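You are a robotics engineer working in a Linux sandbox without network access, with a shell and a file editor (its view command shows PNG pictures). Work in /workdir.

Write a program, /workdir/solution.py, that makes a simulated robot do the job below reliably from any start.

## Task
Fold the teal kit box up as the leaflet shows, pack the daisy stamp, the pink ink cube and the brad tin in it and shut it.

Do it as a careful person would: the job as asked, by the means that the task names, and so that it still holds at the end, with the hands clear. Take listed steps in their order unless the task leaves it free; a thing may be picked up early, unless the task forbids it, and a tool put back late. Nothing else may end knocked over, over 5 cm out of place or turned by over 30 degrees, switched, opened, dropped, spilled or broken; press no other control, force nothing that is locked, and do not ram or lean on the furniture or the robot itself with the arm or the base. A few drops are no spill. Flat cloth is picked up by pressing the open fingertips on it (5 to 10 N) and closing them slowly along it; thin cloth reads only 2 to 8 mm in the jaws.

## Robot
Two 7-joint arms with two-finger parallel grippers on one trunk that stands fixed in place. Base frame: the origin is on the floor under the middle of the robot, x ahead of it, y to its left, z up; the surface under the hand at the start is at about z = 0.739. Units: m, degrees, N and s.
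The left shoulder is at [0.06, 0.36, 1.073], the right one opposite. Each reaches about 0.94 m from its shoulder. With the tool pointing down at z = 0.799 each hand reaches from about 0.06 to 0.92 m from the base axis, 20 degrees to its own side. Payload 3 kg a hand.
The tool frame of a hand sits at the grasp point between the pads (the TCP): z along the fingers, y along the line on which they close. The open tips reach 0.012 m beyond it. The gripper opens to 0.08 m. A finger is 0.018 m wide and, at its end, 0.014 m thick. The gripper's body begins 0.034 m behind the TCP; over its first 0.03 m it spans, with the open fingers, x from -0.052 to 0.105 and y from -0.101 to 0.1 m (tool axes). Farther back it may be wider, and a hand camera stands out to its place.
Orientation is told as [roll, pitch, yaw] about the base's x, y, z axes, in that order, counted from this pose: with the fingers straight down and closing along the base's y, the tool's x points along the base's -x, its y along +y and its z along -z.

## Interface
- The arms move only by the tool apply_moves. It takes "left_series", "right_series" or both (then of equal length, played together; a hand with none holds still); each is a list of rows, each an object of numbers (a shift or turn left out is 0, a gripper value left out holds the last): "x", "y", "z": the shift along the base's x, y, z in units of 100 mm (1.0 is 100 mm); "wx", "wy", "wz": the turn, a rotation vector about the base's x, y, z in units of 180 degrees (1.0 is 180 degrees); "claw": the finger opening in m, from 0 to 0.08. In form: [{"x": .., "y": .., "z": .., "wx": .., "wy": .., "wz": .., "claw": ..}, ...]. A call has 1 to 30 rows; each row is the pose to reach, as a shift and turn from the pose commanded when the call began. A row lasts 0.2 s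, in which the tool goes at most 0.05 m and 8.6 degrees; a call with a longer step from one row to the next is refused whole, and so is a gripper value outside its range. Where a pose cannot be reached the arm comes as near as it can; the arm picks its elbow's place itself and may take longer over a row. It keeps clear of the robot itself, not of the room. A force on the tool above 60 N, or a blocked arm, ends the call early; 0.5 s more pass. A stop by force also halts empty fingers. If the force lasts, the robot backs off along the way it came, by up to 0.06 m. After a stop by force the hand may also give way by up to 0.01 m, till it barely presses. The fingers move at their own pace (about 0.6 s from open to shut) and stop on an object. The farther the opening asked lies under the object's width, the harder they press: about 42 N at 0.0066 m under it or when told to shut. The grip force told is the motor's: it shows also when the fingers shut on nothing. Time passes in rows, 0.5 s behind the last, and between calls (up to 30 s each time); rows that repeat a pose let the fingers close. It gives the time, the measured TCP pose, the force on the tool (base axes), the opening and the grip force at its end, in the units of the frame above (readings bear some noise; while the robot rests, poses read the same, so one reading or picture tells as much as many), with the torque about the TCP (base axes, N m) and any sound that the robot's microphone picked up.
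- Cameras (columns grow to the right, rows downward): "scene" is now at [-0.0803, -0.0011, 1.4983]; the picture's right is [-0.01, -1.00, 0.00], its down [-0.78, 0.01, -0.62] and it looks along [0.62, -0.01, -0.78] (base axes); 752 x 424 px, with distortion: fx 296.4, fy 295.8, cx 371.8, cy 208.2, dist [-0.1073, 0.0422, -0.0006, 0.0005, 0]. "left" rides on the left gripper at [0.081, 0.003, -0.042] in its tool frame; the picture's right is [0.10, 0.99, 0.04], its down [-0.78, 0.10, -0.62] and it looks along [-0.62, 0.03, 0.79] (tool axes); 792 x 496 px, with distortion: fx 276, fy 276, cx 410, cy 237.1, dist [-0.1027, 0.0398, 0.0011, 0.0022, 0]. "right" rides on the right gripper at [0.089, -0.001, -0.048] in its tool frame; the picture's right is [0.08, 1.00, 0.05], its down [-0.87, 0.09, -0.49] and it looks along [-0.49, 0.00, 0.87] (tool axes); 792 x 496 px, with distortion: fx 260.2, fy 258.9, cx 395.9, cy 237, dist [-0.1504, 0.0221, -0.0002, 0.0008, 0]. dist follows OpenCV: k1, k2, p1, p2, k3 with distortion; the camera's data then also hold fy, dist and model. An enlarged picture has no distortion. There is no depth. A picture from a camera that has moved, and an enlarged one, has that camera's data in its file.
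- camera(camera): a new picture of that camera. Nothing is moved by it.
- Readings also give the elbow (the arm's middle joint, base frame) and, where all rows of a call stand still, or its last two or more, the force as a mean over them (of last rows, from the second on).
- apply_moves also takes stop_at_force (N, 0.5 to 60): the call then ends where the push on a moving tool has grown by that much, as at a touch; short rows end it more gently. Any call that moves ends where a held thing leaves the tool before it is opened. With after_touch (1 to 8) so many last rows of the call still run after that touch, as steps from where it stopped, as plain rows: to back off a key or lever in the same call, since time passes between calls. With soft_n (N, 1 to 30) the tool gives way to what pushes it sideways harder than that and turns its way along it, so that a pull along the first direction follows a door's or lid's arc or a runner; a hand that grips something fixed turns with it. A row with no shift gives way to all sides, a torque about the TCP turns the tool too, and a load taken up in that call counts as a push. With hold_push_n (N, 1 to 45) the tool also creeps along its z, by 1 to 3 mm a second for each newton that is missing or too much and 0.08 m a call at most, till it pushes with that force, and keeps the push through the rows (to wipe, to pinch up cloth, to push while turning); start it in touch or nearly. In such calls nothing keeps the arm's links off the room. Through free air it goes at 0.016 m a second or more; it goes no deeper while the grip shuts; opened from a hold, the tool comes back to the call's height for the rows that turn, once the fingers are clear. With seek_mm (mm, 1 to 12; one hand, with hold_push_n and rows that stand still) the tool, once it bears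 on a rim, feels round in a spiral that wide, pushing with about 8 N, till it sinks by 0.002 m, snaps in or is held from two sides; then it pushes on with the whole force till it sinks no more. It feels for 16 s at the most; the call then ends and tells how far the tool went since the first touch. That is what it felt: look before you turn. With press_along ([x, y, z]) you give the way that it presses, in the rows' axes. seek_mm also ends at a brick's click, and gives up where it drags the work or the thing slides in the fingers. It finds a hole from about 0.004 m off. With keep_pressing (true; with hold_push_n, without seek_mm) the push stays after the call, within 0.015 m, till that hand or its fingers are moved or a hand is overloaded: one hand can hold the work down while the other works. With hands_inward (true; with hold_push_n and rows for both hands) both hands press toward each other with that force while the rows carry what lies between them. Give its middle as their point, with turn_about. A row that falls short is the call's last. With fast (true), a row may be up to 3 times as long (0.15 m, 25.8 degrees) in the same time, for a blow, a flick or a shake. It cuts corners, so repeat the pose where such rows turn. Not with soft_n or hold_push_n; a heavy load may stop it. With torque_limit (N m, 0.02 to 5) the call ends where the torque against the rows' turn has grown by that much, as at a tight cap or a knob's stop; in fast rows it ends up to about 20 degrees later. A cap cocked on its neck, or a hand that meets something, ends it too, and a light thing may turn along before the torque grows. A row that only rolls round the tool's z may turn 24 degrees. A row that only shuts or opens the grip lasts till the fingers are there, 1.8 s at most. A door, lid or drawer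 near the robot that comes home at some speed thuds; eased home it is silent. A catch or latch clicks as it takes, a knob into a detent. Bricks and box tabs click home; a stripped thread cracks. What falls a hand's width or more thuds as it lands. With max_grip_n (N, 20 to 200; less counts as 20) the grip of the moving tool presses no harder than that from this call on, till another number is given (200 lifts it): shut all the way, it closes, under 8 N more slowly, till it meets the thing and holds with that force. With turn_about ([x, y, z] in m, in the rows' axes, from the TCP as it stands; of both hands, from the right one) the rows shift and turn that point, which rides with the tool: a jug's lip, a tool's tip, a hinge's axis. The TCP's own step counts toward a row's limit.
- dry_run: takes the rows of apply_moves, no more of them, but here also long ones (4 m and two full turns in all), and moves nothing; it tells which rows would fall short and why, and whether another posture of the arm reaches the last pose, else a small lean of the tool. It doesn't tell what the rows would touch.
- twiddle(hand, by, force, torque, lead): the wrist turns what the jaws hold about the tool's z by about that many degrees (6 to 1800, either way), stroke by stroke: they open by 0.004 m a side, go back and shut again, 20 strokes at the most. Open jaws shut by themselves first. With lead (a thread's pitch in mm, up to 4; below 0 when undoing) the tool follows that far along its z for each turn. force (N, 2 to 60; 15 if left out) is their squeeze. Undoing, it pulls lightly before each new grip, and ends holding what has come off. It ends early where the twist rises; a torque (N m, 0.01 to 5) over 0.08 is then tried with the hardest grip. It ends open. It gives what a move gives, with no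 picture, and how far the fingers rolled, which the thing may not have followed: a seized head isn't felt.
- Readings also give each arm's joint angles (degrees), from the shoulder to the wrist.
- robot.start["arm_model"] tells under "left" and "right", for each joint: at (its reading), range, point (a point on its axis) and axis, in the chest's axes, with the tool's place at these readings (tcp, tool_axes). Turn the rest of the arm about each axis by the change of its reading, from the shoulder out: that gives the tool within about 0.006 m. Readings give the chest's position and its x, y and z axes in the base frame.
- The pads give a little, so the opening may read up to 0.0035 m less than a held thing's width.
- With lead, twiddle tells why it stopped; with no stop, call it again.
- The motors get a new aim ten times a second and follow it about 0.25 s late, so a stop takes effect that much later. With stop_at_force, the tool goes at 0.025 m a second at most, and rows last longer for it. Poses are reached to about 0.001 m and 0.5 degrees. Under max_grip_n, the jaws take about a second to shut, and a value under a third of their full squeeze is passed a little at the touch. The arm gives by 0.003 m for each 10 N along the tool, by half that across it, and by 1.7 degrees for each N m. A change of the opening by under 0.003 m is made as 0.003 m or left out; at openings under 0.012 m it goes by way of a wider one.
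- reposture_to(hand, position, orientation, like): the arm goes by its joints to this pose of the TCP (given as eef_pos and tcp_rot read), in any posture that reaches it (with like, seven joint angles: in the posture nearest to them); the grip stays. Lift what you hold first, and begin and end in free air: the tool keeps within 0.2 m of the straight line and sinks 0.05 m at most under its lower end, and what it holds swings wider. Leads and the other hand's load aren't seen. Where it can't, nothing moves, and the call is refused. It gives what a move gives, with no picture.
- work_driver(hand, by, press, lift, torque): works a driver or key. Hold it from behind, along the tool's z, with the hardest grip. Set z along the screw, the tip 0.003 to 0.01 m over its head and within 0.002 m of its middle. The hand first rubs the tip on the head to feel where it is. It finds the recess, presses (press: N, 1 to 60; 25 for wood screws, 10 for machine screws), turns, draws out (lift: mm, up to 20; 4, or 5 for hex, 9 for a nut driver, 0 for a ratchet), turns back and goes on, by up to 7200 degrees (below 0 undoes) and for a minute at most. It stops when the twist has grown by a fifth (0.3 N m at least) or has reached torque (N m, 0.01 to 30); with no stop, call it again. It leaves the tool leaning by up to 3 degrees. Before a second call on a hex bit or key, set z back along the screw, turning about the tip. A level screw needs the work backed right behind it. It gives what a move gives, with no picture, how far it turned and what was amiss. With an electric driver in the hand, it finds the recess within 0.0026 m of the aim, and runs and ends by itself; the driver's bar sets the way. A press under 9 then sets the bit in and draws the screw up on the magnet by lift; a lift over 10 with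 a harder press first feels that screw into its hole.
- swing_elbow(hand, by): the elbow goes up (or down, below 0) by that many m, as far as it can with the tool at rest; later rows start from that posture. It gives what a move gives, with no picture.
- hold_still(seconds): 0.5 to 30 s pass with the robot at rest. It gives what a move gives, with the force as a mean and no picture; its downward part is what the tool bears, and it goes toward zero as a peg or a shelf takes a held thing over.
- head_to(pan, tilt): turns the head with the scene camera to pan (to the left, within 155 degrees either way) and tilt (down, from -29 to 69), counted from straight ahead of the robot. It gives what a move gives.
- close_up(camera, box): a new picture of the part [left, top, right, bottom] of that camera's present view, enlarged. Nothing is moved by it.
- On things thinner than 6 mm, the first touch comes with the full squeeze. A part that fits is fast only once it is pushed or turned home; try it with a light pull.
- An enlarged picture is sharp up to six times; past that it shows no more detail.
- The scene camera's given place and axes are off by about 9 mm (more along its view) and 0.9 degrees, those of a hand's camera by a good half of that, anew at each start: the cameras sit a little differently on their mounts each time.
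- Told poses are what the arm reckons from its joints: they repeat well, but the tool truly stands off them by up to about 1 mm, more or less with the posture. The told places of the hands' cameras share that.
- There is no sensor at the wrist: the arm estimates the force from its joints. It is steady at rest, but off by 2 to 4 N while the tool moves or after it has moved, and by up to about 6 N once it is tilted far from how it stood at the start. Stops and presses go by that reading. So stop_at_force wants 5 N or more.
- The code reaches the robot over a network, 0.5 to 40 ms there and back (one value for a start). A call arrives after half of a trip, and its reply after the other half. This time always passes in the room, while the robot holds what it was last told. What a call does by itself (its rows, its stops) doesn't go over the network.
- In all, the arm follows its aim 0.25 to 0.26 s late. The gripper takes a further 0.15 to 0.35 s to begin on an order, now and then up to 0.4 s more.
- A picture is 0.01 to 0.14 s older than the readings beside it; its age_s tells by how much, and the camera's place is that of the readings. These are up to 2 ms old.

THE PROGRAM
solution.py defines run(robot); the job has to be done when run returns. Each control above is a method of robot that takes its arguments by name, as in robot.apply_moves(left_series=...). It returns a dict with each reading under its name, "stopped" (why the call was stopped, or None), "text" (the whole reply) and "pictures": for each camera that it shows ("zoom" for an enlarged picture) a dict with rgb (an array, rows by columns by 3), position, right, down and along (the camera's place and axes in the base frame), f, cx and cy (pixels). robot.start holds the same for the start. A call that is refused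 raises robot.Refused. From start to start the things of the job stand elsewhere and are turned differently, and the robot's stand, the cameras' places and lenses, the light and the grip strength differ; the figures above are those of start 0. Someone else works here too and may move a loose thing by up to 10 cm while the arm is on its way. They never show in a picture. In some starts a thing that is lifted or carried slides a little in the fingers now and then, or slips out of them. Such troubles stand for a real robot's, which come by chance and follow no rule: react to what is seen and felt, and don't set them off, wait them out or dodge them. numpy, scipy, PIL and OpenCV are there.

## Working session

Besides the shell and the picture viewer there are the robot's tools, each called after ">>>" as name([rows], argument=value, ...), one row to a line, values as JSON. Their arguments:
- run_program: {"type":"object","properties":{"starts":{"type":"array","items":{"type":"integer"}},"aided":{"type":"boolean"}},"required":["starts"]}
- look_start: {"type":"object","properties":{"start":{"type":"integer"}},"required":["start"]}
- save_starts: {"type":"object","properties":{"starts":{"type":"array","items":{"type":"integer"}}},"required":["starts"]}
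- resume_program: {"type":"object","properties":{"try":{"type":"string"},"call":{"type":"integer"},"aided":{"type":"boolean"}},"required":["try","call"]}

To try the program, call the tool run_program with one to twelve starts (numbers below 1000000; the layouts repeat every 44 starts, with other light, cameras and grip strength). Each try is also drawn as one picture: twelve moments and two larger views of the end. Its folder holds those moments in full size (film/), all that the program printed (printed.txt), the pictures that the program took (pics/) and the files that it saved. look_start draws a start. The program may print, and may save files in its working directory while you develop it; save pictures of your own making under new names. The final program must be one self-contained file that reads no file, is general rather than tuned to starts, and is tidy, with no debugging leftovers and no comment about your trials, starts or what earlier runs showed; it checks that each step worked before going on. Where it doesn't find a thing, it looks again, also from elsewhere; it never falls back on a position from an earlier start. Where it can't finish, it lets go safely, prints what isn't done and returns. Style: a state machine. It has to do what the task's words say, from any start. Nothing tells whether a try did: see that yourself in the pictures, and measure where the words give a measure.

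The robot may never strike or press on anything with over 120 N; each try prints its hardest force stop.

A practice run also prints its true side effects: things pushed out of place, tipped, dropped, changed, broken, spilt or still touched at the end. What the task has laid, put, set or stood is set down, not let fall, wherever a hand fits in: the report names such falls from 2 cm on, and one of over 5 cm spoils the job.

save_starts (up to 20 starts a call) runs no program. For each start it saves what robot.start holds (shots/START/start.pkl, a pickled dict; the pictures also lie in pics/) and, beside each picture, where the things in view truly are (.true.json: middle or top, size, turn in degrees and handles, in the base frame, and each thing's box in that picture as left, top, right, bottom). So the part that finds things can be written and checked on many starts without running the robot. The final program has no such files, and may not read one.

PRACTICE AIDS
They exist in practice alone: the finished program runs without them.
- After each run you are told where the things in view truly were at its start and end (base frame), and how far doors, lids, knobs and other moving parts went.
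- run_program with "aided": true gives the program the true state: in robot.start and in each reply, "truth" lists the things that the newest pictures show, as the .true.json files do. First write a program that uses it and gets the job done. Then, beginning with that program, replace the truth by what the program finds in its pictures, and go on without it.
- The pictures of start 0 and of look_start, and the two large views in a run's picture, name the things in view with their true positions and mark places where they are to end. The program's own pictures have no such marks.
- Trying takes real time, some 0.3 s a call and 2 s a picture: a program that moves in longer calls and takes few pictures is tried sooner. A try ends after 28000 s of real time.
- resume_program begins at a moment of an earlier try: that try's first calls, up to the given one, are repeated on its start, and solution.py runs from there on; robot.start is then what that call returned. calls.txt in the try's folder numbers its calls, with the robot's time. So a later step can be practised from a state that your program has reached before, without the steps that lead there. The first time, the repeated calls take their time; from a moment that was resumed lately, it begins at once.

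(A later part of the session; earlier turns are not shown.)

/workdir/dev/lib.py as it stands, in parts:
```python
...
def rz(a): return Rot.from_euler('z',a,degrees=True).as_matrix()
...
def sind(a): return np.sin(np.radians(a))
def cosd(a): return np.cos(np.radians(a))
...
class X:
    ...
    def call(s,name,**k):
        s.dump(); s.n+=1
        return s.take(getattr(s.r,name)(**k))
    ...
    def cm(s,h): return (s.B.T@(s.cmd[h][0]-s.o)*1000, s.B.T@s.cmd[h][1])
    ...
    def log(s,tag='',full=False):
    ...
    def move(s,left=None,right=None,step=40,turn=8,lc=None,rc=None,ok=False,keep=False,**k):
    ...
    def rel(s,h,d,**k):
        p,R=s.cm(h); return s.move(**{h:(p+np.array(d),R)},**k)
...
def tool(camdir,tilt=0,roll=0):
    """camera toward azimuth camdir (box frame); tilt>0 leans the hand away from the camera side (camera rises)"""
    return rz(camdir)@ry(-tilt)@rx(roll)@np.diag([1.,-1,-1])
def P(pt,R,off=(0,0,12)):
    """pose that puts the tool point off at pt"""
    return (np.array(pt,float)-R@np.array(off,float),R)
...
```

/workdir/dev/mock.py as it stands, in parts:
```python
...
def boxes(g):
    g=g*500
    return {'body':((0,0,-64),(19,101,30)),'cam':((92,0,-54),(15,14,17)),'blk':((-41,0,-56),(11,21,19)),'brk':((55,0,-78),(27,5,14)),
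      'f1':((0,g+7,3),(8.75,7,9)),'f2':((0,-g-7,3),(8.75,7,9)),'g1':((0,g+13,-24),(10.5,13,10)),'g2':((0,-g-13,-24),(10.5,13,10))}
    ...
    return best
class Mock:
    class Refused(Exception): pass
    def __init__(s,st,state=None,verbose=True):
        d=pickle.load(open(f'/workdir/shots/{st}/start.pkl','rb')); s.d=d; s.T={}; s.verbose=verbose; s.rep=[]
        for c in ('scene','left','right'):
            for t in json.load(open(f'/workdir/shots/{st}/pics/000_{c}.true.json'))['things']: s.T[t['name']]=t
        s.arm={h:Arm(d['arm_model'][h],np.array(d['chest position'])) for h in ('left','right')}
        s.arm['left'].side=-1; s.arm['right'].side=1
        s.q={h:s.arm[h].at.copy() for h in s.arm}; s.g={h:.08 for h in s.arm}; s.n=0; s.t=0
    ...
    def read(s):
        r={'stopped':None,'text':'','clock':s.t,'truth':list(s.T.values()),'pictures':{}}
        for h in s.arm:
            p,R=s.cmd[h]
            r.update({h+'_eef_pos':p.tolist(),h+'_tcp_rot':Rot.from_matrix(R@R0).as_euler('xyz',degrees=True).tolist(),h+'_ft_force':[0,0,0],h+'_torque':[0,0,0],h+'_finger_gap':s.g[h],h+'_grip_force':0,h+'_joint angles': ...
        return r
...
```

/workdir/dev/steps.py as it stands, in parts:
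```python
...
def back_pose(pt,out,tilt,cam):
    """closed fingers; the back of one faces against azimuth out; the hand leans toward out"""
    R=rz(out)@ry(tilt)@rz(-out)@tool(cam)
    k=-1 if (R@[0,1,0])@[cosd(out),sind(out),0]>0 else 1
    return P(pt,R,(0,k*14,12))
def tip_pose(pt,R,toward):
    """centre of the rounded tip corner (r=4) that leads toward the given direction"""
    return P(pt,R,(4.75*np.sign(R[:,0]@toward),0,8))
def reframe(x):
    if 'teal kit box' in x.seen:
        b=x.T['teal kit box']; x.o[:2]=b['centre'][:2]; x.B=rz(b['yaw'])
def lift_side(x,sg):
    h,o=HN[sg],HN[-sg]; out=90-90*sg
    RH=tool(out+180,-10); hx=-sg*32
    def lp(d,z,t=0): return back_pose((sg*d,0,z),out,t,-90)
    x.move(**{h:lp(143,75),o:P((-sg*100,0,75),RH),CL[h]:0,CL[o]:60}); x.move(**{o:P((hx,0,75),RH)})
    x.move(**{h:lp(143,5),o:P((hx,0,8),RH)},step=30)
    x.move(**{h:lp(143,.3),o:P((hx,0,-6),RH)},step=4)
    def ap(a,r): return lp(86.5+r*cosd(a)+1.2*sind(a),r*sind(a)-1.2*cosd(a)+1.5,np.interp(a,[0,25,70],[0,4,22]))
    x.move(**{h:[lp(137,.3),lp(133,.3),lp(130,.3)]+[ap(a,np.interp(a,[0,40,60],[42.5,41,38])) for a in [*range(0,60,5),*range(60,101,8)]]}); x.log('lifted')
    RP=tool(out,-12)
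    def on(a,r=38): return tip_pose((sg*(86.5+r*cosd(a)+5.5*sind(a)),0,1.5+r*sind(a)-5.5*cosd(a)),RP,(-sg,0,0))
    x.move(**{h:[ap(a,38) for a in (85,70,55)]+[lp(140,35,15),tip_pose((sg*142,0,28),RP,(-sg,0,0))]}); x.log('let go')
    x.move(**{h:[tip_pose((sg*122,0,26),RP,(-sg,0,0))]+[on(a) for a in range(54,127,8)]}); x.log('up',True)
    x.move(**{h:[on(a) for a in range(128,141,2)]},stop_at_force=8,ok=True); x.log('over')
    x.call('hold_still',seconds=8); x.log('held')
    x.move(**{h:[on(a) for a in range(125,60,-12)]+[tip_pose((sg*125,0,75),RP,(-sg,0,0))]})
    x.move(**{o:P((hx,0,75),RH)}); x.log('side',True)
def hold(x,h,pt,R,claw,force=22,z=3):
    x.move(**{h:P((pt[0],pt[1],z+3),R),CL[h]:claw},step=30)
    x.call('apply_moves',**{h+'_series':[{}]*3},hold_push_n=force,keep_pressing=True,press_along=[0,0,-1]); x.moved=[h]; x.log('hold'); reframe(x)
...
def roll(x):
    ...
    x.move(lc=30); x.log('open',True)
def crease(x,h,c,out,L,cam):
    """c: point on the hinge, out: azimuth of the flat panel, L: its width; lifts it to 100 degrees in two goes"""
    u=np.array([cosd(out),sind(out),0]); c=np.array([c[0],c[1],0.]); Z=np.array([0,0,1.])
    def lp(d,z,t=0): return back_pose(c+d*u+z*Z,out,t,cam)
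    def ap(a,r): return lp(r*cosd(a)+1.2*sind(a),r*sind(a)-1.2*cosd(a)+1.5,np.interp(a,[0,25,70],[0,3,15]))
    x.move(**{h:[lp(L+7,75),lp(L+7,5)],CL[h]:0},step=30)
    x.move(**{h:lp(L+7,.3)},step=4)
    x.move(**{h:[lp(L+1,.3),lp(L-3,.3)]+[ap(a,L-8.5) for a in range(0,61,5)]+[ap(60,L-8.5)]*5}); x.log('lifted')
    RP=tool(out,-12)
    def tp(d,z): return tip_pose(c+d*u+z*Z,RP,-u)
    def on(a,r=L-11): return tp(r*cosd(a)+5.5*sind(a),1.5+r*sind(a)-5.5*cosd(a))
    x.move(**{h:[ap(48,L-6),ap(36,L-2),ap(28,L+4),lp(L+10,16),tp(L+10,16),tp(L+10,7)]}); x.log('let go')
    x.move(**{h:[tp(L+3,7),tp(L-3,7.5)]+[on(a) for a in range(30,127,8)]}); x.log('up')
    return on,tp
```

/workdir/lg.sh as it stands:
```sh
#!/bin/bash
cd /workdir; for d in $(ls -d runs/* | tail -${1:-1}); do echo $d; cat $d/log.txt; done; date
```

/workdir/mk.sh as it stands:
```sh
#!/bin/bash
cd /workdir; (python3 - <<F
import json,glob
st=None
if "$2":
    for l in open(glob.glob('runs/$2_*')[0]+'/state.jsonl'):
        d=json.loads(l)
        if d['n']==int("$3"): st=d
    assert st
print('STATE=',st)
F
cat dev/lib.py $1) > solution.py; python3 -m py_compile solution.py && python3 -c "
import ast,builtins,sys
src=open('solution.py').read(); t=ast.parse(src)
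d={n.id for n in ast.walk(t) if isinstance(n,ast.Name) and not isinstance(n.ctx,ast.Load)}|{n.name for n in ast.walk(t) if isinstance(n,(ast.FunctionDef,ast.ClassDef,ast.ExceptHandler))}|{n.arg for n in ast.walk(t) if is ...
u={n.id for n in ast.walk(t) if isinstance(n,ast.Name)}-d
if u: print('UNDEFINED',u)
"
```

View /tmp/a.png

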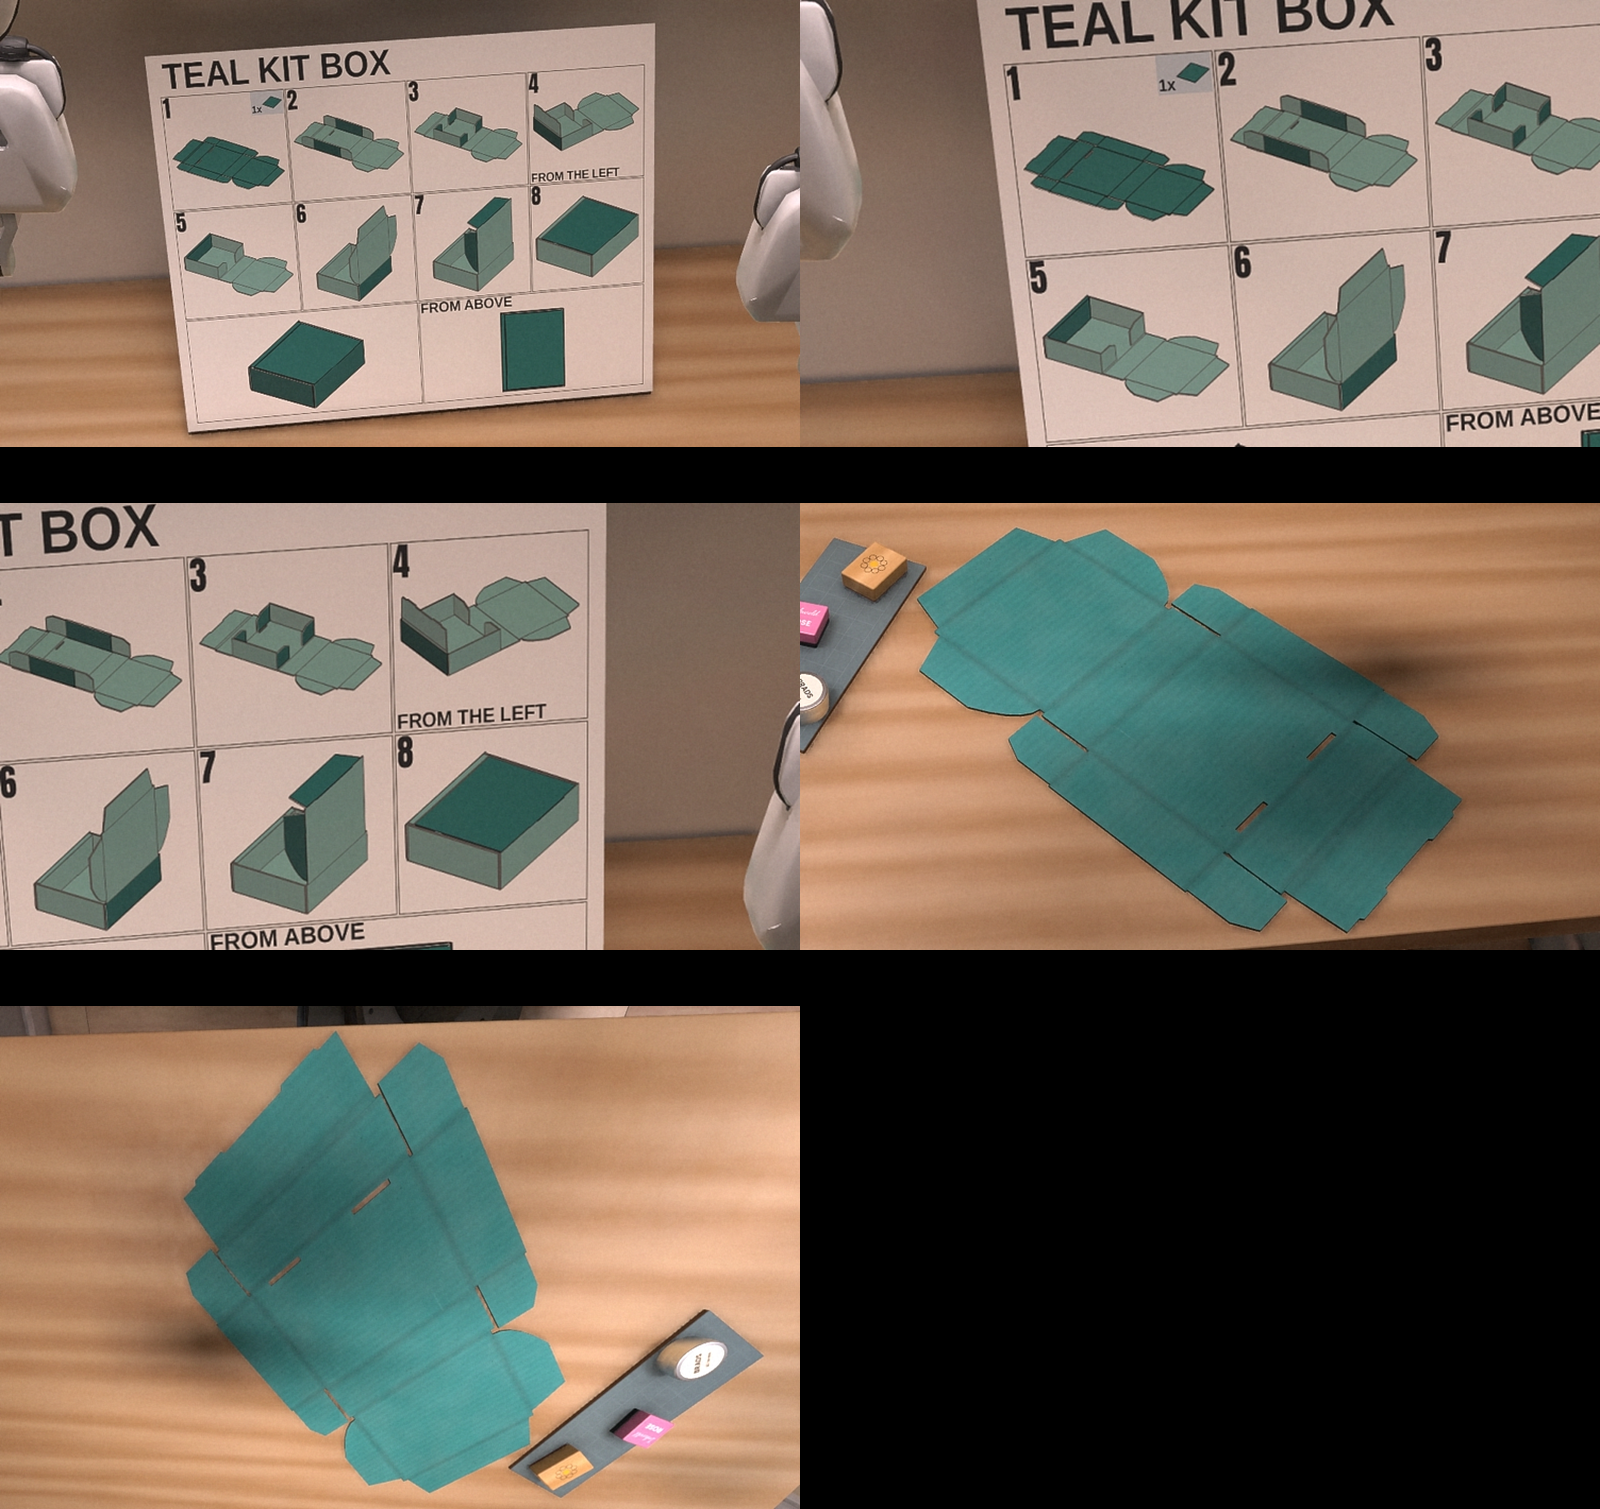

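```bash
cd /workdir && cat > dev/m.py <<'E'
def main(x):
    reframe(x)
    u=np.array([1.,0,0]); c=np.array([81.8,200,0.]); Z=np.array([0,0,1.]); L=40.4
    RP=tool(0,-12)
    def tp(d,z,R=RP): return tip_pose(c+d*u+z*Z,R,-u)
    def on(a,r=L-11): return tp(r*cosd(a)+5.5*sind(a),1.5+r*sind(a)-5.5*cosd(a),tool(0,-np.interp(a,[120,150],[12,22])))
    x.log('s',True)
    for A in (140,150,160):
        x.move(right=[on(a) for a in np.linspace(100,130,5)]) if A>140 else 0
        r=x.move(right=[on(a) for a in np.linspace(130,A,8)],stop_at_force=12,ok=True); x.log(f'over{A}',True)
        x.call('hold_still',seconds=8); x.log('held')
        x.move(right=[on(a) for a in np.linspace(A if not r['stopped'] else 130,70,12)]); x.log('rel')
        if r['stopped']: break
    x.call('hold_still',seconds=20); x.log('later')
E
./mk.sh "dev/steps.py dev/m.py" 027 123 && python3 dev/mock.py 17
```

```text
calls 135 time 62
```

>>> resume_program(try="027_start17", call=123, aided=true)

```text
start 17: the program ran to its end; ended at 326 s after 12 calls; force stops 0; side effects: kit box lid is still touched; picture: runs/028_start17/film.png
truly, at the start (base frame, m): teal kit box middle [0.505, -0.032, 0.751], turned -88.0 degrees; daisy stamp middle [0.418, 0.217, 0.765], turned -20.0 degrees; teal kit box inside top [0.507, -0.032, 0.752], turned -88.0 degrees; pink ink cube middle [0.412, 0.287, 0.766], turned 36.0 degrees; brad tin middle [0.438, 0.399, 0.765], turned 20.0 degrees; teal kit box front wall middle [0.409, -0.036, 0.751], turned to -0.0 degrees (shut 90.0, open 0.0); teal kit box wall top middle [0.381, -0.038, 0.751], turned to -0.0 degrees (shut 90.0, open 0.0); teal kit box inner wall middle [0.354, -0.039, 0.751], turned to -0.0 degrees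 (shut 90.0, open 0.0); teal kit box right front ear middle [0.412, -0.147, 0.751], turned to -0.0 degrees (shut 90.0, open 0.0); teal kit box left front ear middle [0.403, 0.074, 0.751], turned to -0.0 degrees (shut 90.0, open 0.0); teal kit box right side middle [0.51, -0.144, 0.751], turned to 0.0 degrees (shut 90.0, open 0.0); teal kit box left side middle [0.5, 0.079, 0.751], turned to -0.0 degrees (shut 90.0, open 0.0); kit goods board middle [0.423, 0.299, 0.752], turned 165.0 degrees; teal kit box back wall middle [0.601, -0.028, 0.751], turned to -0.0 degrees (shut 90.0, open 0.0); teal kit box right back ear middle [0.605, -0.139, 0.751], turned to 0.0 degrees (shut 90.0, open 0.0); teal kit box left back ear middle [0.596, 0.082, 0.751], turned to 0.0 degrees (shut 90.0, open 0.0)
truly, at the end (base frame, m): teal kit box middle [0.521, -0.012, 0.751], turned -88.0 degrees; daisy stamp middle [0.418, 0.217, 0.765], turned -20.0 degrees; teal kit box inside top [0.523, -0.012, 0.752], turned -88.0 degrees; pink ink cube middle [0.412, 0.287, 0.766], turned 36.0 degrees; brad tin middle [0.438, 0.399, 0.765], turned 20.0 degrees; teal kit box right lid wing middle [0.714, -0.085, 0.769], turned to 95.9 degrees (shut 90.0, open 0.0); teal kit box lid middle [0.708, -0.005, 0.751], turned to 0.0 degrees (shut 90.0, open 0.0); teal kit box left lid wing middle [0.708, 0.095, 0.751], turned to 0.1 degrees (shut 90.0, open 0.0); teal kit box lid flap middle [0.795, -0.002, 0.751], turned to 0.1 degrees (shut 90.0, open 0.0); teal kit box back wall middle [0.618, -0.009, 0.751], turned to -0.0 degrees (shut 90.0, open 0.0); teal kit box left back ear middle [0.593, 0.05, 0.776], turned to 79.3 degrees (shut 90.0, open 0.0); teal kit box right back ear middle [0.598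, -0.069, 0.776], turned to 76.2 degrees (shut 90.0, open 0.0); teal kit box right side middle [0.524, -0.099, 0.776], turned to 89.2 degrees (shut 90.0, open 0.0); teal kit box left side middle [0.518, 0.075, 0.776], turned to 89.1 degrees (shut 90.0, open 0.0); kit box leaflet middle [0.923, -0.001, 0.882], turned -78.0 degrees; teal kit box inner wall middle [0.457, -0.014, 0.776], turned to 90.4 degrees (shut 90.0, open 0.0)
truly, parts that move: teal kit box front wall turns from 90 (shut) to 0 (open) degrees: -0 at the start, -0 to 90.5 on the way, 89.4 at the end; teal kit box wall top turns from 90 (shut) to 0 (open) degrees: -0 at the start, -0 to 88.8 on the way, 88.8 at the end; teal kit box inner wall turns from 90 (shut) to 0 (open) degrees: -0 at the start, -0 to 101.3 on the way, 90.4 at the end; teal kit box right front ear turns from 90 (shut) to 0 (open) degrees: -0 at the start, -0 to -0 on the way, -0 at the end; teal kit box left front ear turns from 90 (shut) to 0 (open) degrees: -0 at the start, -0 to 90.5 on the way, 89.6 at the end; teal kit box right side turns from 90 (shut) to 0 (open) degrees: 0 at the start, 0 to 89.2 on the way, 89.2 at the end; teal kit box left side turns from 90 (shut) to 0 (open) degrees: -0 at the start, -0 to 89.2 on the way, 89.1 at the end; teal kit box back wall turns from 90 (shut) to 0 (open) degrees: -0 at the start, -0 to -0 on the way, -0 at the end
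```

```bash
cd /workdir && ./lg.sh
```

```text
runs/028_start17
#123 s L(-36.4,200.6,16.0) F(-6,-3,25) R(80.2,198.1,32.3) F(4,1,1) | RS=89 LS=89 RBE=76 LBE=79 IW=90 RW=126 box(0,0,1) y-88 t0  
#124 over140 L(-36.3,200.6,16.0) F(-6,-3,25) R(70.0,200.5,30.3) F(4,2,2) | RS=89 LS=89 RBE=76 LBE=79 IW=90 RW=143   
#125 held R(69.9,200.4,30.1) F(4,2,2) | RW=144   
#126 rel R(101.4,199.5,34.3) F(-1,-0,1) | RW=85 box(1,-0,1) y-88 t0  
#128 over150 L(-34.9,200.3,16.1) F(-3,-3,25) R(67.1,200.4,27.7) F(3,1,2) | RS=89 LS=89 RBE=76 LBE=79 IW=90 RW=151   
#129 held R(67.0,200.4,27.6) F(3,1,2) |    
#130 rel R(102.3,199.8,33.1) F(1,0,2) | RW=90   
#132 over160 L(-34.7,200.3,16.1) F(-3,-2,24) R(64.5,200.2,23.6) F(4,-3,3) | RS=89 LS=89 RBE=76 LBE=79 IW=90 RW=160   
#133 held R(64.5,200.2,23.6) F(4,-3,3) |    
#134 rel R(101.7,199.8,32.7) F(0,0,-1) | RW=96   
#135 later R(101.6,199.8,32.7) F(-0,0,-1) |    
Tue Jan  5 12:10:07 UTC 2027
```

```bash
cd /workdir
cat > dev/box.py <<'E'
def _mirror(half): return half+[(-a,b) for a,b in half[::-1]]
def _panels():
    """name: (parent, point on the hinge, axis about which it folds up, outline), all as the blank lies flat"""
    T={'base':(None,None,None,_mirror([(86.5,-71.6),(86.5,71.6)])),
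       'FW':('base',(0,-71.6),(-1,0),_mirror([(86.4,-120.7),(86.4,-71.6)])),
       'WT':('FW',(0,-120.7),(-1,0),_mirror([(84.4,-127.4),(84.4,-120.7)])),
       'IW':('WT',(0,-127.4),(-1,0),_mirror([(81.8,-175),(84.2,-127.4)])),
       'BW':('base',(0,71.6),(1,0),_mirror([(86.4,71.6),(86.4,120.5)])),
       'LID':('BW',(0,120.5),(1,0),_mirror([(82,120.5),(82,253.5)])),
       'FL':('LID',(0,253.5),(1,0),_mirror([(76.8,253.5),(64.5,293.3)]))}
    for s,n in ((1,'R'),(-1,'L')):
        T[n+'S']=('base',(s*86.5,0),(0,-s),[(s*a,b) for a,b in [(86.5,-68.2),(135.5,-68.2),(135.5,68.2),(86.5,68.2)]][::s])
        T[n+'W']=('LID',(s*81.8,0),(0,-s),[(s*a,b) for a,b in [(81.8,127),(95.5,132.2),(106,142.7),(122.2,171),(122.2,229.8),(81.8,247)]][::s])
        for t,m in ((1,'B'),(-1,'F')):
            T[n+m+'E']=(n+'S',(0,t*68.2),(t,0),[(s*a,t*b) for a,b in [(89.8,68.2),(133.2,68.2),(133.2,105),(122.4,124.6),(89.8,124.6)]][::s*t])
    return T
PANELS=_panels()
def fold(A):
    G={}
    for n,(par,c,ax,_) in PANELS.items():
        if par is None: G[n]=(np.eye(3),np.array([0,0,1.5])); continue
        R,t=G[par]; Q=Rot.from_rotvec(np.radians(A.get(n,0))*np.array([*ax,0.])).as_matrix(); c=np.array([*c,0.])
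        G[n]=(R@Q,t+R@(c-Q@c))
    return G
E
python3 - <<'E'
import re
s=open('/workdir/dev/mock.py').read()
s=s.replace("class Mock:","""exec(open('/workdir/dev/box.py').read())
def cardpts(A):
    G=fold(A); out={}
    for n,(_,_,_,o) in PANELS.items():
        o=np.array(o,float); p=np.concatenate([np.linspace(a,b,int(np.linalg.norm(a-b)/3)+2) for a,b in zip(o,np.roll(o,-1,0))])
        c=o.mean(0); p=np.concatenate([c+(p[::k]-c)*f for f,k in ((1,1),(.8,2),(.6,3),(.4,4),(.2,8))])
        out[n]=np.c_[p,0*p[:,0]]@G[n][0].T+G[n][1]
    return out
def cardclear(A,p,R,g,fingers=False):
    best=(1e9,'')
    for n,pts in cardpts(A).items():
        L=(pts-p)@R
        for m,(c,h) in {**boxes(g),'l7':((0,0,-170),(43,43,75))}.items():
            if m[0] in 'fg' and not fingers: continue
            d=np.abs(L-c)-h; d=(np.linalg.norm(np.maximum(d,0),axis=1)+np.minimum(d.max(1),0)).min()-1.5
            best=min(best,(round(d,1),f'{m}/{n}'))
    return best
class Mock:""",1)
open('/workdir/dev/mock.py','w').write(s)
E
cat > /tmp/t.py <<'E'
import sys; sys.path.insert(0,'dev')
from mock import *
STATE=None
exec(open('dev/lib.py').read())
A=dict(RS=89,LS=89,RFE=90,LFE=90,RBE=76,LBE=79,FW=90,WT=90,IW=90,RW=96,LW=0,FL=90)
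for cam in (90,120,135,150,180,210,225,240,270):
  for tilt in (-10,0):
    p,R=P((-30,175,3),tool(cam,tilt)); print(cam,tilt,cardclear(A,p,R,.05),cardclear({**A,'FL':160},p,R,.05,1) if 0 else '')
E
python3 /tmp/t.py
```

```text
90 -10 (np.float64(4.4), 'cam/FL') 
90 0 (np.float64(8.3), 'body/RW') 
120 -10 (np.float64(-2.3), 'cam/FL') 
120 0 (np.float64(9.2), 'cam/FL') 
135 -10 (np.float64(2.3), 'body/FL') 
135 0 (np.float64(6.2), 'body/FL') 
150 -10 (np.float64(2.3), 'body/FL') 
150 0 (np.float64(3.8), 'body/LBE') 
180 -10 (np.float64(-2.7), 'body/LBE') 
180 0 (np.float64(-0.0), 'body/LBE') 
210 -10 (np.float64(8.4), 'body/FL') 
210 0 (np.float64(6.2), 'body/FL') 
225 -10 (np.float64(10.2), 'body/RBE') 
225 0 (np.float64(12.7), 'body/RBE') 
240 -10 (np.float64(-3.2), 'cam/LBE') 
240 0 (np.float64(3.8), 'cam/LBE') 
270 -10 (np.float64(-6.7), 'cam/LBE') 
270 0 (np.float64(4.7), 'cam/LBE') 
```

```bash
cd /workdir && python3 - <<'E'
s=open('dev/steps.py').read()
i=s.index('    RP=tool(out,-12)\n    def tp(d,z)')
s=s[:i]+'''    def tp(d,z,l=12): return tip_pose(c+d*u+z*Z,tool(out,-l),-u)
    def on(a,r=L-11): return tp(r*cosd(a)+5.5*sind(a),1.5+r*sind(a)-5.5*cosd(a),np.interp(a,[120,150],[12,22]))
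    x.move(**{h:[ap(48,L-6),ap(36,L-2),ap(28,L+4),lp(L+10,16),tp(L+10,16),tp(L+10,8)]}); x.log('let go')
    x.move(**{h:[tp(L+3,8),tp(L-3,8)]+[on(a) for a in range(30,127,8)]}); x.log('up')
    x.move(**{h:[on(a) for a in np.linspace(130,top,6)]}); x.log('over')
    x.call('hold_still',seconds=8)
    x.move(**{h:[on(a) for a in np.linspace(top,70,10)]+[tp(35,75)]}); x.log('rel',True)
'''
open('dev/steps.py','w').write(s)
E
cat > dev/m.py <<'E'
def main(x):
    reframe(x); x.limit=200
    x.move(right=[P((130,200,40),tool(0,-12)),P((150,200,85),tool(0))])
    x.rel('left',(0,-110,0),step=12,hold_push_n=12,press_along=[0,0,-1]); x.log('drag',True); reframe(x)
    x.rel('left',(0,0,70)); reframe(x)
    RH=tool(225,-8)
    x.move(left=P((-35,175,75),RH),lc=40,right=P((120,280,85),tool(0))); hold(x,'left',(-35,175),RH,40,28)
    crease(x,'right',(35,253.5),90,39.8,0,160)
    x.rel('left',(0,0,70)); reframe(x)
    RH=tool(-45,-8)
    x.move(left=P((-150,190,85),tool(180)),right=P((60,190,85),RH),rc=40)
    x.move(right=P((30,190,75),RH));hold(x,'right',(30,190),RH,40,28)
    crease(x,'left',(-81.8,190),180,40.4,-90,152)
    x.rel('right',(0,0,70)); x.log('end',True)
E
./mk.sh "dev/steps.py dev/m.py" 028 135 && python3 dev/mock.py 17
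```

```text
UNDEFINED {'top'}Traceback (most recent call last):
  File "/workdir/dev/mock.py", line 112, in <module>
    g=runpy.run_path('/workdir/solution.py'); m=Mock(int(sys.argv[1]),g.get('STATE')); g['run'](m); print('calls',m.n,'time',round(m.t))
                                                                                       ~~~~~~~~^^^
  File "/workdir/solution.py", line 119, in run
    try: main(x)
         ~~~~^^^
  File "/workdir/solution.py", line 238, in main
    crease(x,'right',(35,253.5),90,39.8,0,160)
    ~~~~~~^^^^^^^^^^^^^^^^^^^^^^^^^^^^^^^^^^^^
TypeError: crease() takes 6 positional arguments but 7 were given
```

```bash
cd /workdir && sed -i 's/^def crease(x,h,c,out,L,cam):/def crease(x,h,c,out,L,cam,top):/' dev/steps.py && ./mk.sh "dev/steps.py dev/m.py" 028 135 && python3 dev/mock.py 17; tail -22 dev/steps.py
```

```text
#142 clear -35 l6/l5 low 30 lg1 joint 22 rJ2 err 21 ['main:238', 'crease:221']
#143 clear -35 l6/l5 low 29 rg1 joint 21 rJ2 err 22 ['main:238', 'crease:222']
#144 clear -40 l6/l5 low 27 rg1 joint 10 rJ4 err 34 ['main:238', 'crease:223']
#145 clear -32 l6/l5 low 30 lg1 joint 22 rJ2 err 56 ['main:238', 'crease:226']
#146 clear -29 l7/l5 low 30 lg1 joint 8 rJ4 err 50 ['main:238', 'crease:227']
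#147 clear -27 l7/l5 low 20 rcam joint 7 rJ4 err 23 ['main:238', 'crease:228']
#149 clear -30 l7/l5 low 20 rcam joint 4 rJ4 err 35 ['main:238', 'crease:230']
#150 clear -26 l6/l5 low 65 lg1 joint 53 lJ2 err 0 ['main:239', 'rel:102']
#151 clear -18 l6/l5 low 95 rg2 joint 4 rJ4 err 27 ['main:241']
#152 clear 16 l5/l5 low 99 rg1 joint 57 rJ2 err 0 ['main:242']
#155 clear -3 l5/l5 low 30 rg1 joint 52 lJ2 err 0 ['main:243', 'crease:221']
#156 clear -3 l5/l5 low 26 lg1 joint 51 lJ2 err 0 ['main:243', 'crease:222']
#157 clear -15 l5/l5 low 26 lg1 joint 50 lJ2 err 0 ['main:243', 'crease:223']
#158 clear 3 l5/l5 low 26 lg2 joint 51 lJ2 err 0 ['main:243', 'crease:226']
#159 clear -14 l5/l5 low 26 lg2 joint 50 lJ2 err 0 ['main:243', 'crease:227']
#160 clear -14 l5/l5 low 20 lcam joint 49 lJ2 err 0 ['main:243', 'crease:228']
#162 clear -19 l5/l5 low 20 lcam joint 49 lJ2 err 0 ['main:243', 'crease:230']
#163 clear 13 l5/l5 low 65 rg1 joint 54 rJ2 err 0 ['main:244', 'rel:102']
calls 163 time 73
    x.call('camera',camera='left')
    for g in (26,20,15):
        x.move(left=P((X0,-73.5+g/2,18),tool(180)),lc=g,step=1); x.log(f'g{g}'); x.say(x.last['left_finger_gap'],x.last['left_grip_force'])
    x.move(left=P((X0,-68.3,18),tool(180)),lc=8,step=1); x.log('shut'); x.say(x.last['left_finger_gap'],x.last['left_grip_force'])
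    x.rel('left',(0,0,-5),step=2,stop_at_force=20,ok=True); x.log('press')
    x.call('camera',camera='left')
    x.move(lc=30); x.log('open',True)
def crease(x,h,c,out,L,cam,top):
    """c: point on the hinge, out: azimuth of the flat panel, L: its width; lifts it to 100 degrees in two goes"""
    u=np.array([cosd(out),sind(out),0]); c=np.array([c[0],c[1],0.]); Z=np.array([0,0,1.])
    def lp(d,z,t=0): return back_pose(c+d*u+z*Z,out,t,cam)
    def ap(a,r): return lp(r*cosd(a)+1.2*sind(a),r*sind(a)-1.2*cosd(a)+1.5,np.interp(a,[0,25,70],[0,3,15]))
    x.move(**{h:[lp(L+7,75),lp(L+7,5)],CL[h]:0},step=30)
    x.move(**{h:lp(L+7,.3)},step=4)
    x.move(**{h:[lp(L+1,.3),lp(L-3,.3)]+[ap(a,L-8.5) for a in range(0,61,5)]+[ap(60,L-8.5)]*5}); x.log('lifted')
    def tp(d,z,l=12): return tip_pose(c+d*u+z*Z,tool(out,-l),-u)
    def on(a,r=L-11): return tp(r*cosd(a)+5.5*sind(a),1.5+r*sind(a)-5.5*cosd(a),np.interp(a,[120,150],[12,22]))
    x.move(**{h:[ap(48,L-6),ap(36,L-2),ap(28,L+4),lp(L+10,16),tp(L+10,16),tp(L+10,8)]}); x.log('let go')
    x.move(**{h:[tp(L+3,8),tp(L-3,8)]+[on(a) for a in range(30,127,8)]}); x.log('up')
    x.move(**{h:[on(a) for a in np.linspace(130,top,6)]}); x.log('over')
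    x.call('hold_still',seconds=8)
    x.move(**{h:[on(a) for a in np.linspace(top,70,10)]+[tp(35,75)]}); x.log('rel',True)
```

```bash
cd /workdir && python3 - <<'E'
s=open('dev/mock.py').read()
s=s.replace("'truth':list(s.T.values()),'pictures':{}}","'truth':list(s.T.values()) if s.n==0 else [],'pictures':{}}")
open('dev/mock.py','w').write(s)
E
cat >> dev/steps.py <<'E'
def drag(x,h,o,yaw,force=12):
    """the pressing hand carries the box frame to base xy o and yaw"""
    pose=x.cm(h); y0=np.degrees(np.arctan2(x.B[1,0],x.B[0,0])); lim=x.limit; x.limit=999
    x.o[:2]=o; x.B=rz(yaw)
    x.move(**{h:pose},step=14,turn=5,hold_push_n=force,press_along=[0,0,-1]); x.log('drag'); x.limit=lim; reframe(x)
E
cat > dev/m.py <<'E'
def main(x):
    reframe(x)
    x.move(right=[P((130,200,40),tool(0,-12)),P((250,200,120),tool(0))])
    drag(x,'left',(.44,-.03),-90)
    x.rel('left',(0,0,70)); reframe(x)
    RH=tool(-45,-8)
    x.move(left=P((-150,190,85),tool(180)),right=P((60,190,85),RH),rc=40)
    x.move(right=P((30,190,75),RH));hold(x,'right',(30,190),RH,40,28)
    crease(x,'left',(-81.8,190),180,40.4,-90,152)
    x.move(left=P((-250,100,150),tool(180)))
    drag(x,'right',(.48,.0),-165)
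    x.rel('right',(0,0,70)); reframe(x)
    RH=tool(225,-8)
    x.move(right=P((20,310,85),tool(0)))
    x.move(left=P((0,175,75),RH),lc=40); hold(x,'left',(0,175),RH,40,28)
    crease(x,'right',(0,253.5),90,39.8,0,160)
    x.rel('left',(0,0,70)); x.log('end',True)
E
./mk.sh "dev/steps.py dev/m.py" 028 135 && python3 dev/mock.py 17
```

```text
#145 clear 10 body/blk low 26 lg1 joint 57 lJ2 err 0 ['main:244', 'crease:223']
#146 clear 12 body/body low 26 lg1 joint 56 lJ6 err 0 ['main:244', 'crease:226']
#147 clear 17 body/body low 26 lg1 joint 57 lJ2 err 0 ['main:244', 'crease:227']
#148 clear 12 body/body low 20 lcam joint 55 lJ2 err 0 ['main:244', 'crease:228']
#150 clear 12 body/body low 20 lcam joint 55 lJ2 err 0 ['main:244', 'crease:230']
#155 clear -11 blk/body low 99 lg2 joint 39 lJ4 err 0 ['main:250']
#156 clear -9 blk/body low 30 lg2 joint 48 lJ2 err 0 ['main:250', 'hold:152']
#157 clear 3 l7/body low 30 lg2 joint 48 lJ2 err 0 ['main:250']
#158 clear -5 blk/body low 30 lg2 joint 38 rJ4 err 0 ['main:251', 'crease:221']
#159 clear -5 blk/body low 26 rg2 joint 40 rJ4 err 0 ['main:251', 'crease:222']
#160 clear -13 blk/body low 26 rg2 joint 39 rJ4 err 0 ['main:251', 'crease:223']
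#161 clear -11 blk/body low 26 rg2 joint 38 rJ4 err 0 ['main:251', 'crease:226']
#162 clear -11 body/body low 26 rg2 joint 39 rJ4 err 0 ['main:251', 'crease:227']
#163 clear -18 l6/l5 low 16 rcam joint 39 rJ4 err 0 ['main:251', 'crease:228']
#165 clear -19 l6/l5 low 16 rcam joint 39 rJ4 err 0 ['main:251', 'crease:230']
#166 clear 2 l6/l5 low 65 lg2 joint 52 lJ2 err 0 ['main:252', 'rel:102']
calls 166 time 78
```

```bash
cd /workdir && cat > dev/m.py <<'E'
def main(x):
    reframe(x)
    x.move(right=[P((130,200,40),tool(0,-12)),P((250,200,120),tool(0))])
    drag(x,'left',(.44,-.03),-90)
    x.rel('left',(0,0,70)); reframe(x)
    RH=tool(0,-10)
    x.move(left=P((-150,190,85),tool(180)),right=P((60,195,85),RH),rc=50)
    x.move(right=P((35,195,75),RH));hold(x,'right',(35,195),RH,50,28)
    crease(x,'left',(-81.8,195),180,40.4,-90,152)
    x.move(left=P((-250,100,150),tool(180)))
    drag(x,'right',(.48,.0),-135)
    x.rel('right',(0,0,70)); reframe(x)
    RH=tool(195,-12)
    x.move(right=P((60,310,85),tool(0)))
    x.move(left=P((-40,180,75),RH),lc=30); hold(x,'left',(-40,180),RH,30,28)
    crease(x,'right',(40,253.5),90,39.8,0,160)
    x.rel('left',(0,0,70)); x.log('end',True)
E
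./mk.sh "dev/steps.py dev/m.py" 028 135 && python3 dev/mock.py 17
```

```text
#145 clear 19 body/blk low 26 lg1 joint 57 lJ2 err 0 ['main:244', 'crease:223']
#150 clear 19 l5/l5 low 20 lcam joint 55 lJ2 err 0 ['main:244', 'crease:230']
#158 clear 10 l5/l5 low 29 lg2 joint 59 rJ2 err 0 ['main:251', 'crease:221']
#159 clear 11 l5/l5 low 26 rg1 joint 58 rJ2 err 0 ['main:251', 'crease:222']
#160 clear 0 l5/l5 low 26 rg1 joint 58 rJ2 err 0 ['main:251', 'crease:223']
#161 clear 13 l5/l5 low 26 rg1 joint 55 rJ2 err 0 ['main:251', 'crease:226']
#162 clear -11 body/body low 26 rg1 joint 56 rJ2 err 0 ['main:251', 'crease:227']
#163 clear -13 body/body low 16 rcam joint 59 rJ2 err 0 ['main:251', 'crease:228']
#165 clear -13 body/body low 16 rcam joint 59 rJ2 err 0 ['main:251', 'crease:230']
#166 clear 5 body/body low 64 lg2 joint 46 lJ2 err 0 ['main:252', 'rel:102']
calls 166 time 75
```

```bash
cd /workdir && python3 - <<'E'
s=open('dev/steps.py').read()
s=s.replace("def crease(x,h,c,out,L,cam,top):","def crease(x,h,c,out,L,cam,top,back=False):")
s=s.replace("    def tp(d,z,l=12): return tip_pose(c+d*u+z*Z,tool(out,-l),-u)\n","    def tp(d,z,l=12): return lp(d,z,l*.8) if back else tip_pose(c+d*u+z*Z,tool(out,-l),-u)\n    k=1.5 if back else 5.5\n")
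s=s.replace("return tp(r*cosd(a)+5.5*sind(a),1.5+r*sind(a)-5.5*cosd(a),np.interp(a,[120,150],[12,22]))","return tp(r*cosd(a)+k*sind(a),1.5+r*sind(a)-k*cosd(a),np.interp(a,[120,150],[12,22]))")
s=s.replace("tp(L+10,16),tp(L+10,8)]","tp(L+10,16),tp(L+10,k+2.5)]").replace("[tp(L+3,8),tp(L-3,8)]","[tp(L+3,k+2.5),tp(L-3,k+2.5)]")
open('dev/steps.py','w').write(s)
E
sed -i 's/39.8,0,160)/39.8,0,160,True)/' dev/m.py
./mk.sh "dev/steps.py dev/m.py" 028 135 && python3 dev/mock.py 17
```

```text
#145 clear 19 body/blk low 26 lg1 joint 57 lJ2 err 0 ['main:245', 'crease:223']
#150 clear 19 l5/l5 low 20 lcam joint 55 lJ2 err 0 ['main:245', 'crease:231']
#158 clear 10 l5/l5 low 29 lg2 joint 59 rJ2 err 0 ['main:252', 'crease:221']
#159 clear 11 l5/l5 low 26 rg1 joint 58 rJ2 err 0 ['main:252', 'crease:222']
#160 clear 0 l5/l5 low 26 rg1 joint 58 rJ2 err 0 ['main:252', 'crease:223']
#161 clear 13 l5/l5 low 23 rg2 joint 56 rJ2 err 0 ['main:252', 'crease:227']
#162 clear -10 l5/l5 low 23 rg2 joint 57 rJ2 err 0 ['main:252', 'crease:228']
#163 clear -7 l5/l5 low 22 rbody joint 60 rJ2 err 0 ['main:252', 'crease:229']
#165 clear -12 l5/l5 low 22 rbody joint 60 rJ2 err 0 ['main:252', 'crease:231']
calls 166 time 73
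```

>>> resume_program(try="028_start17", call=135, aided=true)

```text
start 17: the program ran to its end; ended at 406 s after 31 calls; force stops 0; side effects: none; picture: runs/029_start17/film.png
truly, at the start (base frame, m): teal kit box middle [0.505, -0.032, 0.751], turned -88.0 degrees; daisy stamp middle [0.418, 0.217, 0.765], turned -20.0 degrees; teal kit box inside top [0.507, -0.032, 0.752], turned -88.0 degrees; pink ink cube middle [0.412, 0.287, 0.766], turned 36.0 degrees; brad tin middle [0.438, 0.399, 0.765], turned 20.0 degrees; teal kit box front wall middle [0.409, -0.036, 0.751], turned to -0.0 degrees (shut 90.0, open 0.0); teal kit box wall top middle [0.381, -0.038, 0.751], turned to -0.0 degrees (shut 90.0, open 0.0); teal kit box inner wall middle [0.354, -0.039, 0.751], turned to -0.0 degrees (shut 90.0, open 0.0); teal kit box right front ear middle [0.412, -0.147, 0.751], turned to -0.0 degrees (shut 90.0, open 0.0); teal kit box left front ear middle [0.403, 0.074, 0.751], turned to -0.0 degrees (shut 90.0, open 0.0); teal kit box right side middle [0.51, -0.144, 0.751], turned to 0.0 degrees (shut 90.0, open 0.0); teal kit box left side middle [0.5, 0.079, 0.751], turned to -0.0 degrees (shut 90.0, open 0.0); kit goods board middle [0.423, 0.299, 0.752], turned 165.0 degrees; teal kit box back wall middle [0.601, -0.028, 0.751], turned to -0.0 degrees (shut 90.0, open 0.0); teal kit box right back ear middle [0.605, -0.139, 0.751], turned to 0.0 degrees (shut 90.0, open 0.0); teal kit box left back ear middle [0.596, 0.082, 0.751], turned to 0.0 degrees (shut 90.0, open 0.0)
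truly, at the end (base frame, m): teal kit box middle [0.436, -0.031, 0.751], turned -118.0 degrees; daisy stamp middle [0.418, 0.217, 0.765], turned -20.0 degrees; teal kit box inside top [0.437, -0.032, 0.752], turned -118.0 degrees; pink ink cube middle [0.412, 0.287, 0.766], turned 36.0 degrees; brad tin middle [0.438, 0.399, 0.765], turned 20.0 degrees; teal kit box left lid wing middle [0.642, -0.049, 0.769], turned to 89.2 degrees (shut 90.0, open 0.0); teal kit box lid middle [0.601, -0.12, 0.751], turned to 0.0 degrees (shut 90.0, open 0.0); teal kit box lid flap middle [0.657, -0.151, 0.771], turned to 96.1 degrees (shut 90.0, open 0.0); teal kit box left back ear middle [0.529, -0.014, 0.776], turned to 79.3 degrees (shut 90.0, open 0.0); teal kit box back wall middle [0.521, -0.077, 0.751], turned to -0.0 degrees (shut 90.0, open 0.0); teal kit box right lid wing middle [0.565, -0.192, 0.769], turned to 95.8 degrees (shut 90.0, open 0.0); teal kit box right back ear middle [0.473, -0.12, 0.776], turned to 76.2 degrees (shut 90.0, open 0.0); teal kit box left side middle [0.477, 0.045, 0.776], turned to 89.1 degrees (shut 90.0, open 0.0); teal kit box right side middle [0.395, -0.108, 0.776], turned to 89.1 degrees (shut 90.0, open 0.0); teal kit box inner wall middle [0.379, -0.001, 0.776], turned to 90.4 degrees (shut 90.0, open 0.0); teal kit box wall top middle [0.376, 0.001, 0.8], turned to 88.7 degrees (shut 90.0, open 0.0)
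truly, parts that move: teal kit box front wall turns from 90 (shut) to 0 (open) degrees: -0 at the start, -0 to -0 on the way, -0 at the end; teal kit box wall top turns from 90 (shut) to 0 (open) degrees: -0 at the start, -0 to 88.8 on the way, 88.7 at the end; teal kit box inner wall turns from 90 (shut) to 0 (open) degrees: -0 at the start, -0 to 90.4 on the way, 90.4 at the end; teal kit box right front ear turns from 90 (shut) to 0 (open) degrees: -0 at the start, -0 to -0 on the way, -0 at the end; teal kit box left front ear turns from 90 (shut) to 0 (open) degrees: -0 at the start, -0 to -0 on the way, -0 at the end; teal kit box right side turns from 90 (shut) to 0 (open) degrees: 0 at the start, 0 to 89.2 on the way, 89.1 at the end; teal kit box left side turns from 90 (shut) to 0 (open) degrees: -0 at the start, -0 to 89.2 on the way, 89.1 at the end; teal kit box back wall turns from 90 (shut) to 0 (open) degrees: -0 at the start, -0.1 to -0 on the way, -0 at the end
```

```bash
cd /workdir && ./lg.sh
```

```text
runs/029_start17
#137 drag L(-36.0,198.3,16.4) F(-1,2,13) | RS=89 LS=89 RBE=76 LBE=79 WT=89 IW=90 RW=96 box(5,2,1) y-88 t0  
#142 hold R(35.7,195.9,16.5) F(2,-3,18) |  box(-1,2,1) y-88 t0  
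#145 lifted L(-119.7,196.9,40.2) F(-12,-3,8) | LW=50 box(2,1,1) y-88 t0  
#146 let go L(-133.3,192.8,13.6) F(-1,-3,6) | LW=23   
#147 up L(-77.3,195.8,33.4) F(-4,-3,2) | LW=122 box(2,2,1) y-88 t0  
#148 over L(-65.8,194.8,25.6) F(-2,-1,3) | LW=150   
#150 rel L(-121.4,195.6,80.3) F(3,-0,2) R(39.2,195.8,16.4) F(6,-1,29) | RS=89 LS=89 RBE=76 LBE=79 WT=89 IW=90 RW=96 LW=89   
#152 drag R(37.5,190.0,16.8) F(-2,-0,11) |  box(55,-8,1) y-117 t0  
#157 hold L(-41.3,181.6,16.2) F(1,-6,17) |  box(1,3,1) y-118 t0  
#160 lifted R(43.0,292.4,41.0) F(3,11,7) | FL=50 box(-4,-2,1) y-119 t0  
#161 let go R(38.0,313.3,14.8) F(3,-4,13) | FL=23 box(-3,-1,1) y-118 t0  
#162 up R(39.3,255.0,30.3) F(-1,4,5) | FL=128 box(-3,-1,1) y-119 t0  
#163 over R(40.4,244.4,19.4) F(-0,4,3) | FL=161   
#165 rel L(-42.2,179.7,16.2) F(1,-7,27) R(40.2,302.6,83.1) F(1,-0,-1) | RS=89 LS=89 RBE=76 LBE=79 WT=89 IW=90 RW=96 LW=89 FL=96 box(-3,-1,1) y-118 t0  
#166 end L(-43.9,173.6,72.2) F(2,0,-0) R(39.6,303.2,83.2) F(-1,-1,-1) | RS=89 LS=89 RBE=76 LBE=79 WT=89 IW=90 RW=96 LW=89 FL=96 box(-4,-2,1) y-118 t0  
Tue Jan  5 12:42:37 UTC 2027
```

```bash
cd /workdir && cat > dev/m.py <<'E'
def ang(x,n): return x.T['teal kit box '+n]['now']
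def main(x):
    reframe(x)
    RL=tool(-90)
    x.move(left=P((-86.5,-10,90),RL),lc=40,right=back_pose((30,265,70),90,0,0))
    x.move(left=P((-86.5,-10,25),RL),step=20); x.move(lc=0); x.rel('left',(0,0,-3)); x.log('pinch',True); reframe(x)
    def rp(a,r,up,t):
        p,R=back_pose((30,71.6+r*cosd(a)+1.5*sind(a),1.5+r*sind(a)-1.2*cosd(a)),90,t,0); return (p+R[:,2]*up,R)
    x.move(right=back_pose((30,265,5),90,0,0)); x.move(right=back_pose((30,265,.3),90,0,0),step=4)
    x.move(right=[rp(0,186,0,0),rp(0,183,0,0),rp(0,180.5,0,0)]); x.log('touch',True)
    x.move(right=[rp(a,180.5,0,a/3) for a in np.linspace(0,30,16)]+[rp(30,180.5,0,10)]*10,keep=True); x.log('30',True)
    x.move(right=[rp(a,182,0,10) for a in (26,22,18)]+[rp(15,195,0,20)]); x.log('rel',True)
    a0=ang(x,'back wall')
    x.move(right=[rp(a0,195,10,20),rp(a0,184,10,20),rp(a0,180.5,10,20)]+[rp(a,180.5,10,20) for a in np.linspace(a0,60,14)]); x.log('60',True)
    x.move(right=[rp(a,181,10,20) for a in np.linspace(60,75,5)],keep=True); x.log('75',True)
    x.move(right=[rp(a,181,10,20) for a in np.linspace(75,90,5)],keep=True); x.log('90',True)
    x.call('hold_still',seconds=8); x.log('held',True)
    x.call('camera',camera='scene')
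    x.move(right=[rp(a,183,10,20) for a in np.linspace(90,45,10)]+[rp(40,200,10,20)]); x.log('rel',True)
E
./mk.sh "dev/steps.py dev/m.py" 029 166 && python3 dev/mock.py 17
```

```text
Traceback (most recent call last):
  File "/workdir/dev/mock.py", line 112, in <module>
    g=runpy.run_path('/workdir/solution.py'); m=Mock(int(sys.argv[1]),g.get('STATE')); g['run'](m); print('calls',m.n,'time',round(m.t))
                                                                                       ~~~~~~~~^^^
  File "/workdir/solution.py", line 119, in run
    try: main(x)
         ~~~~^^^
  File "/workdir/solution.py", line 249, in main
    a0=ang(x,'back wall')
  File "/workdir/solution.py", line 237, in ang
    def ang(x,n): return x.T['teal kit box '+n]['now']
                         ~~~^^^^^^^^^^^^^^^^^^^
KeyError: 'teal kit box back wall'
```

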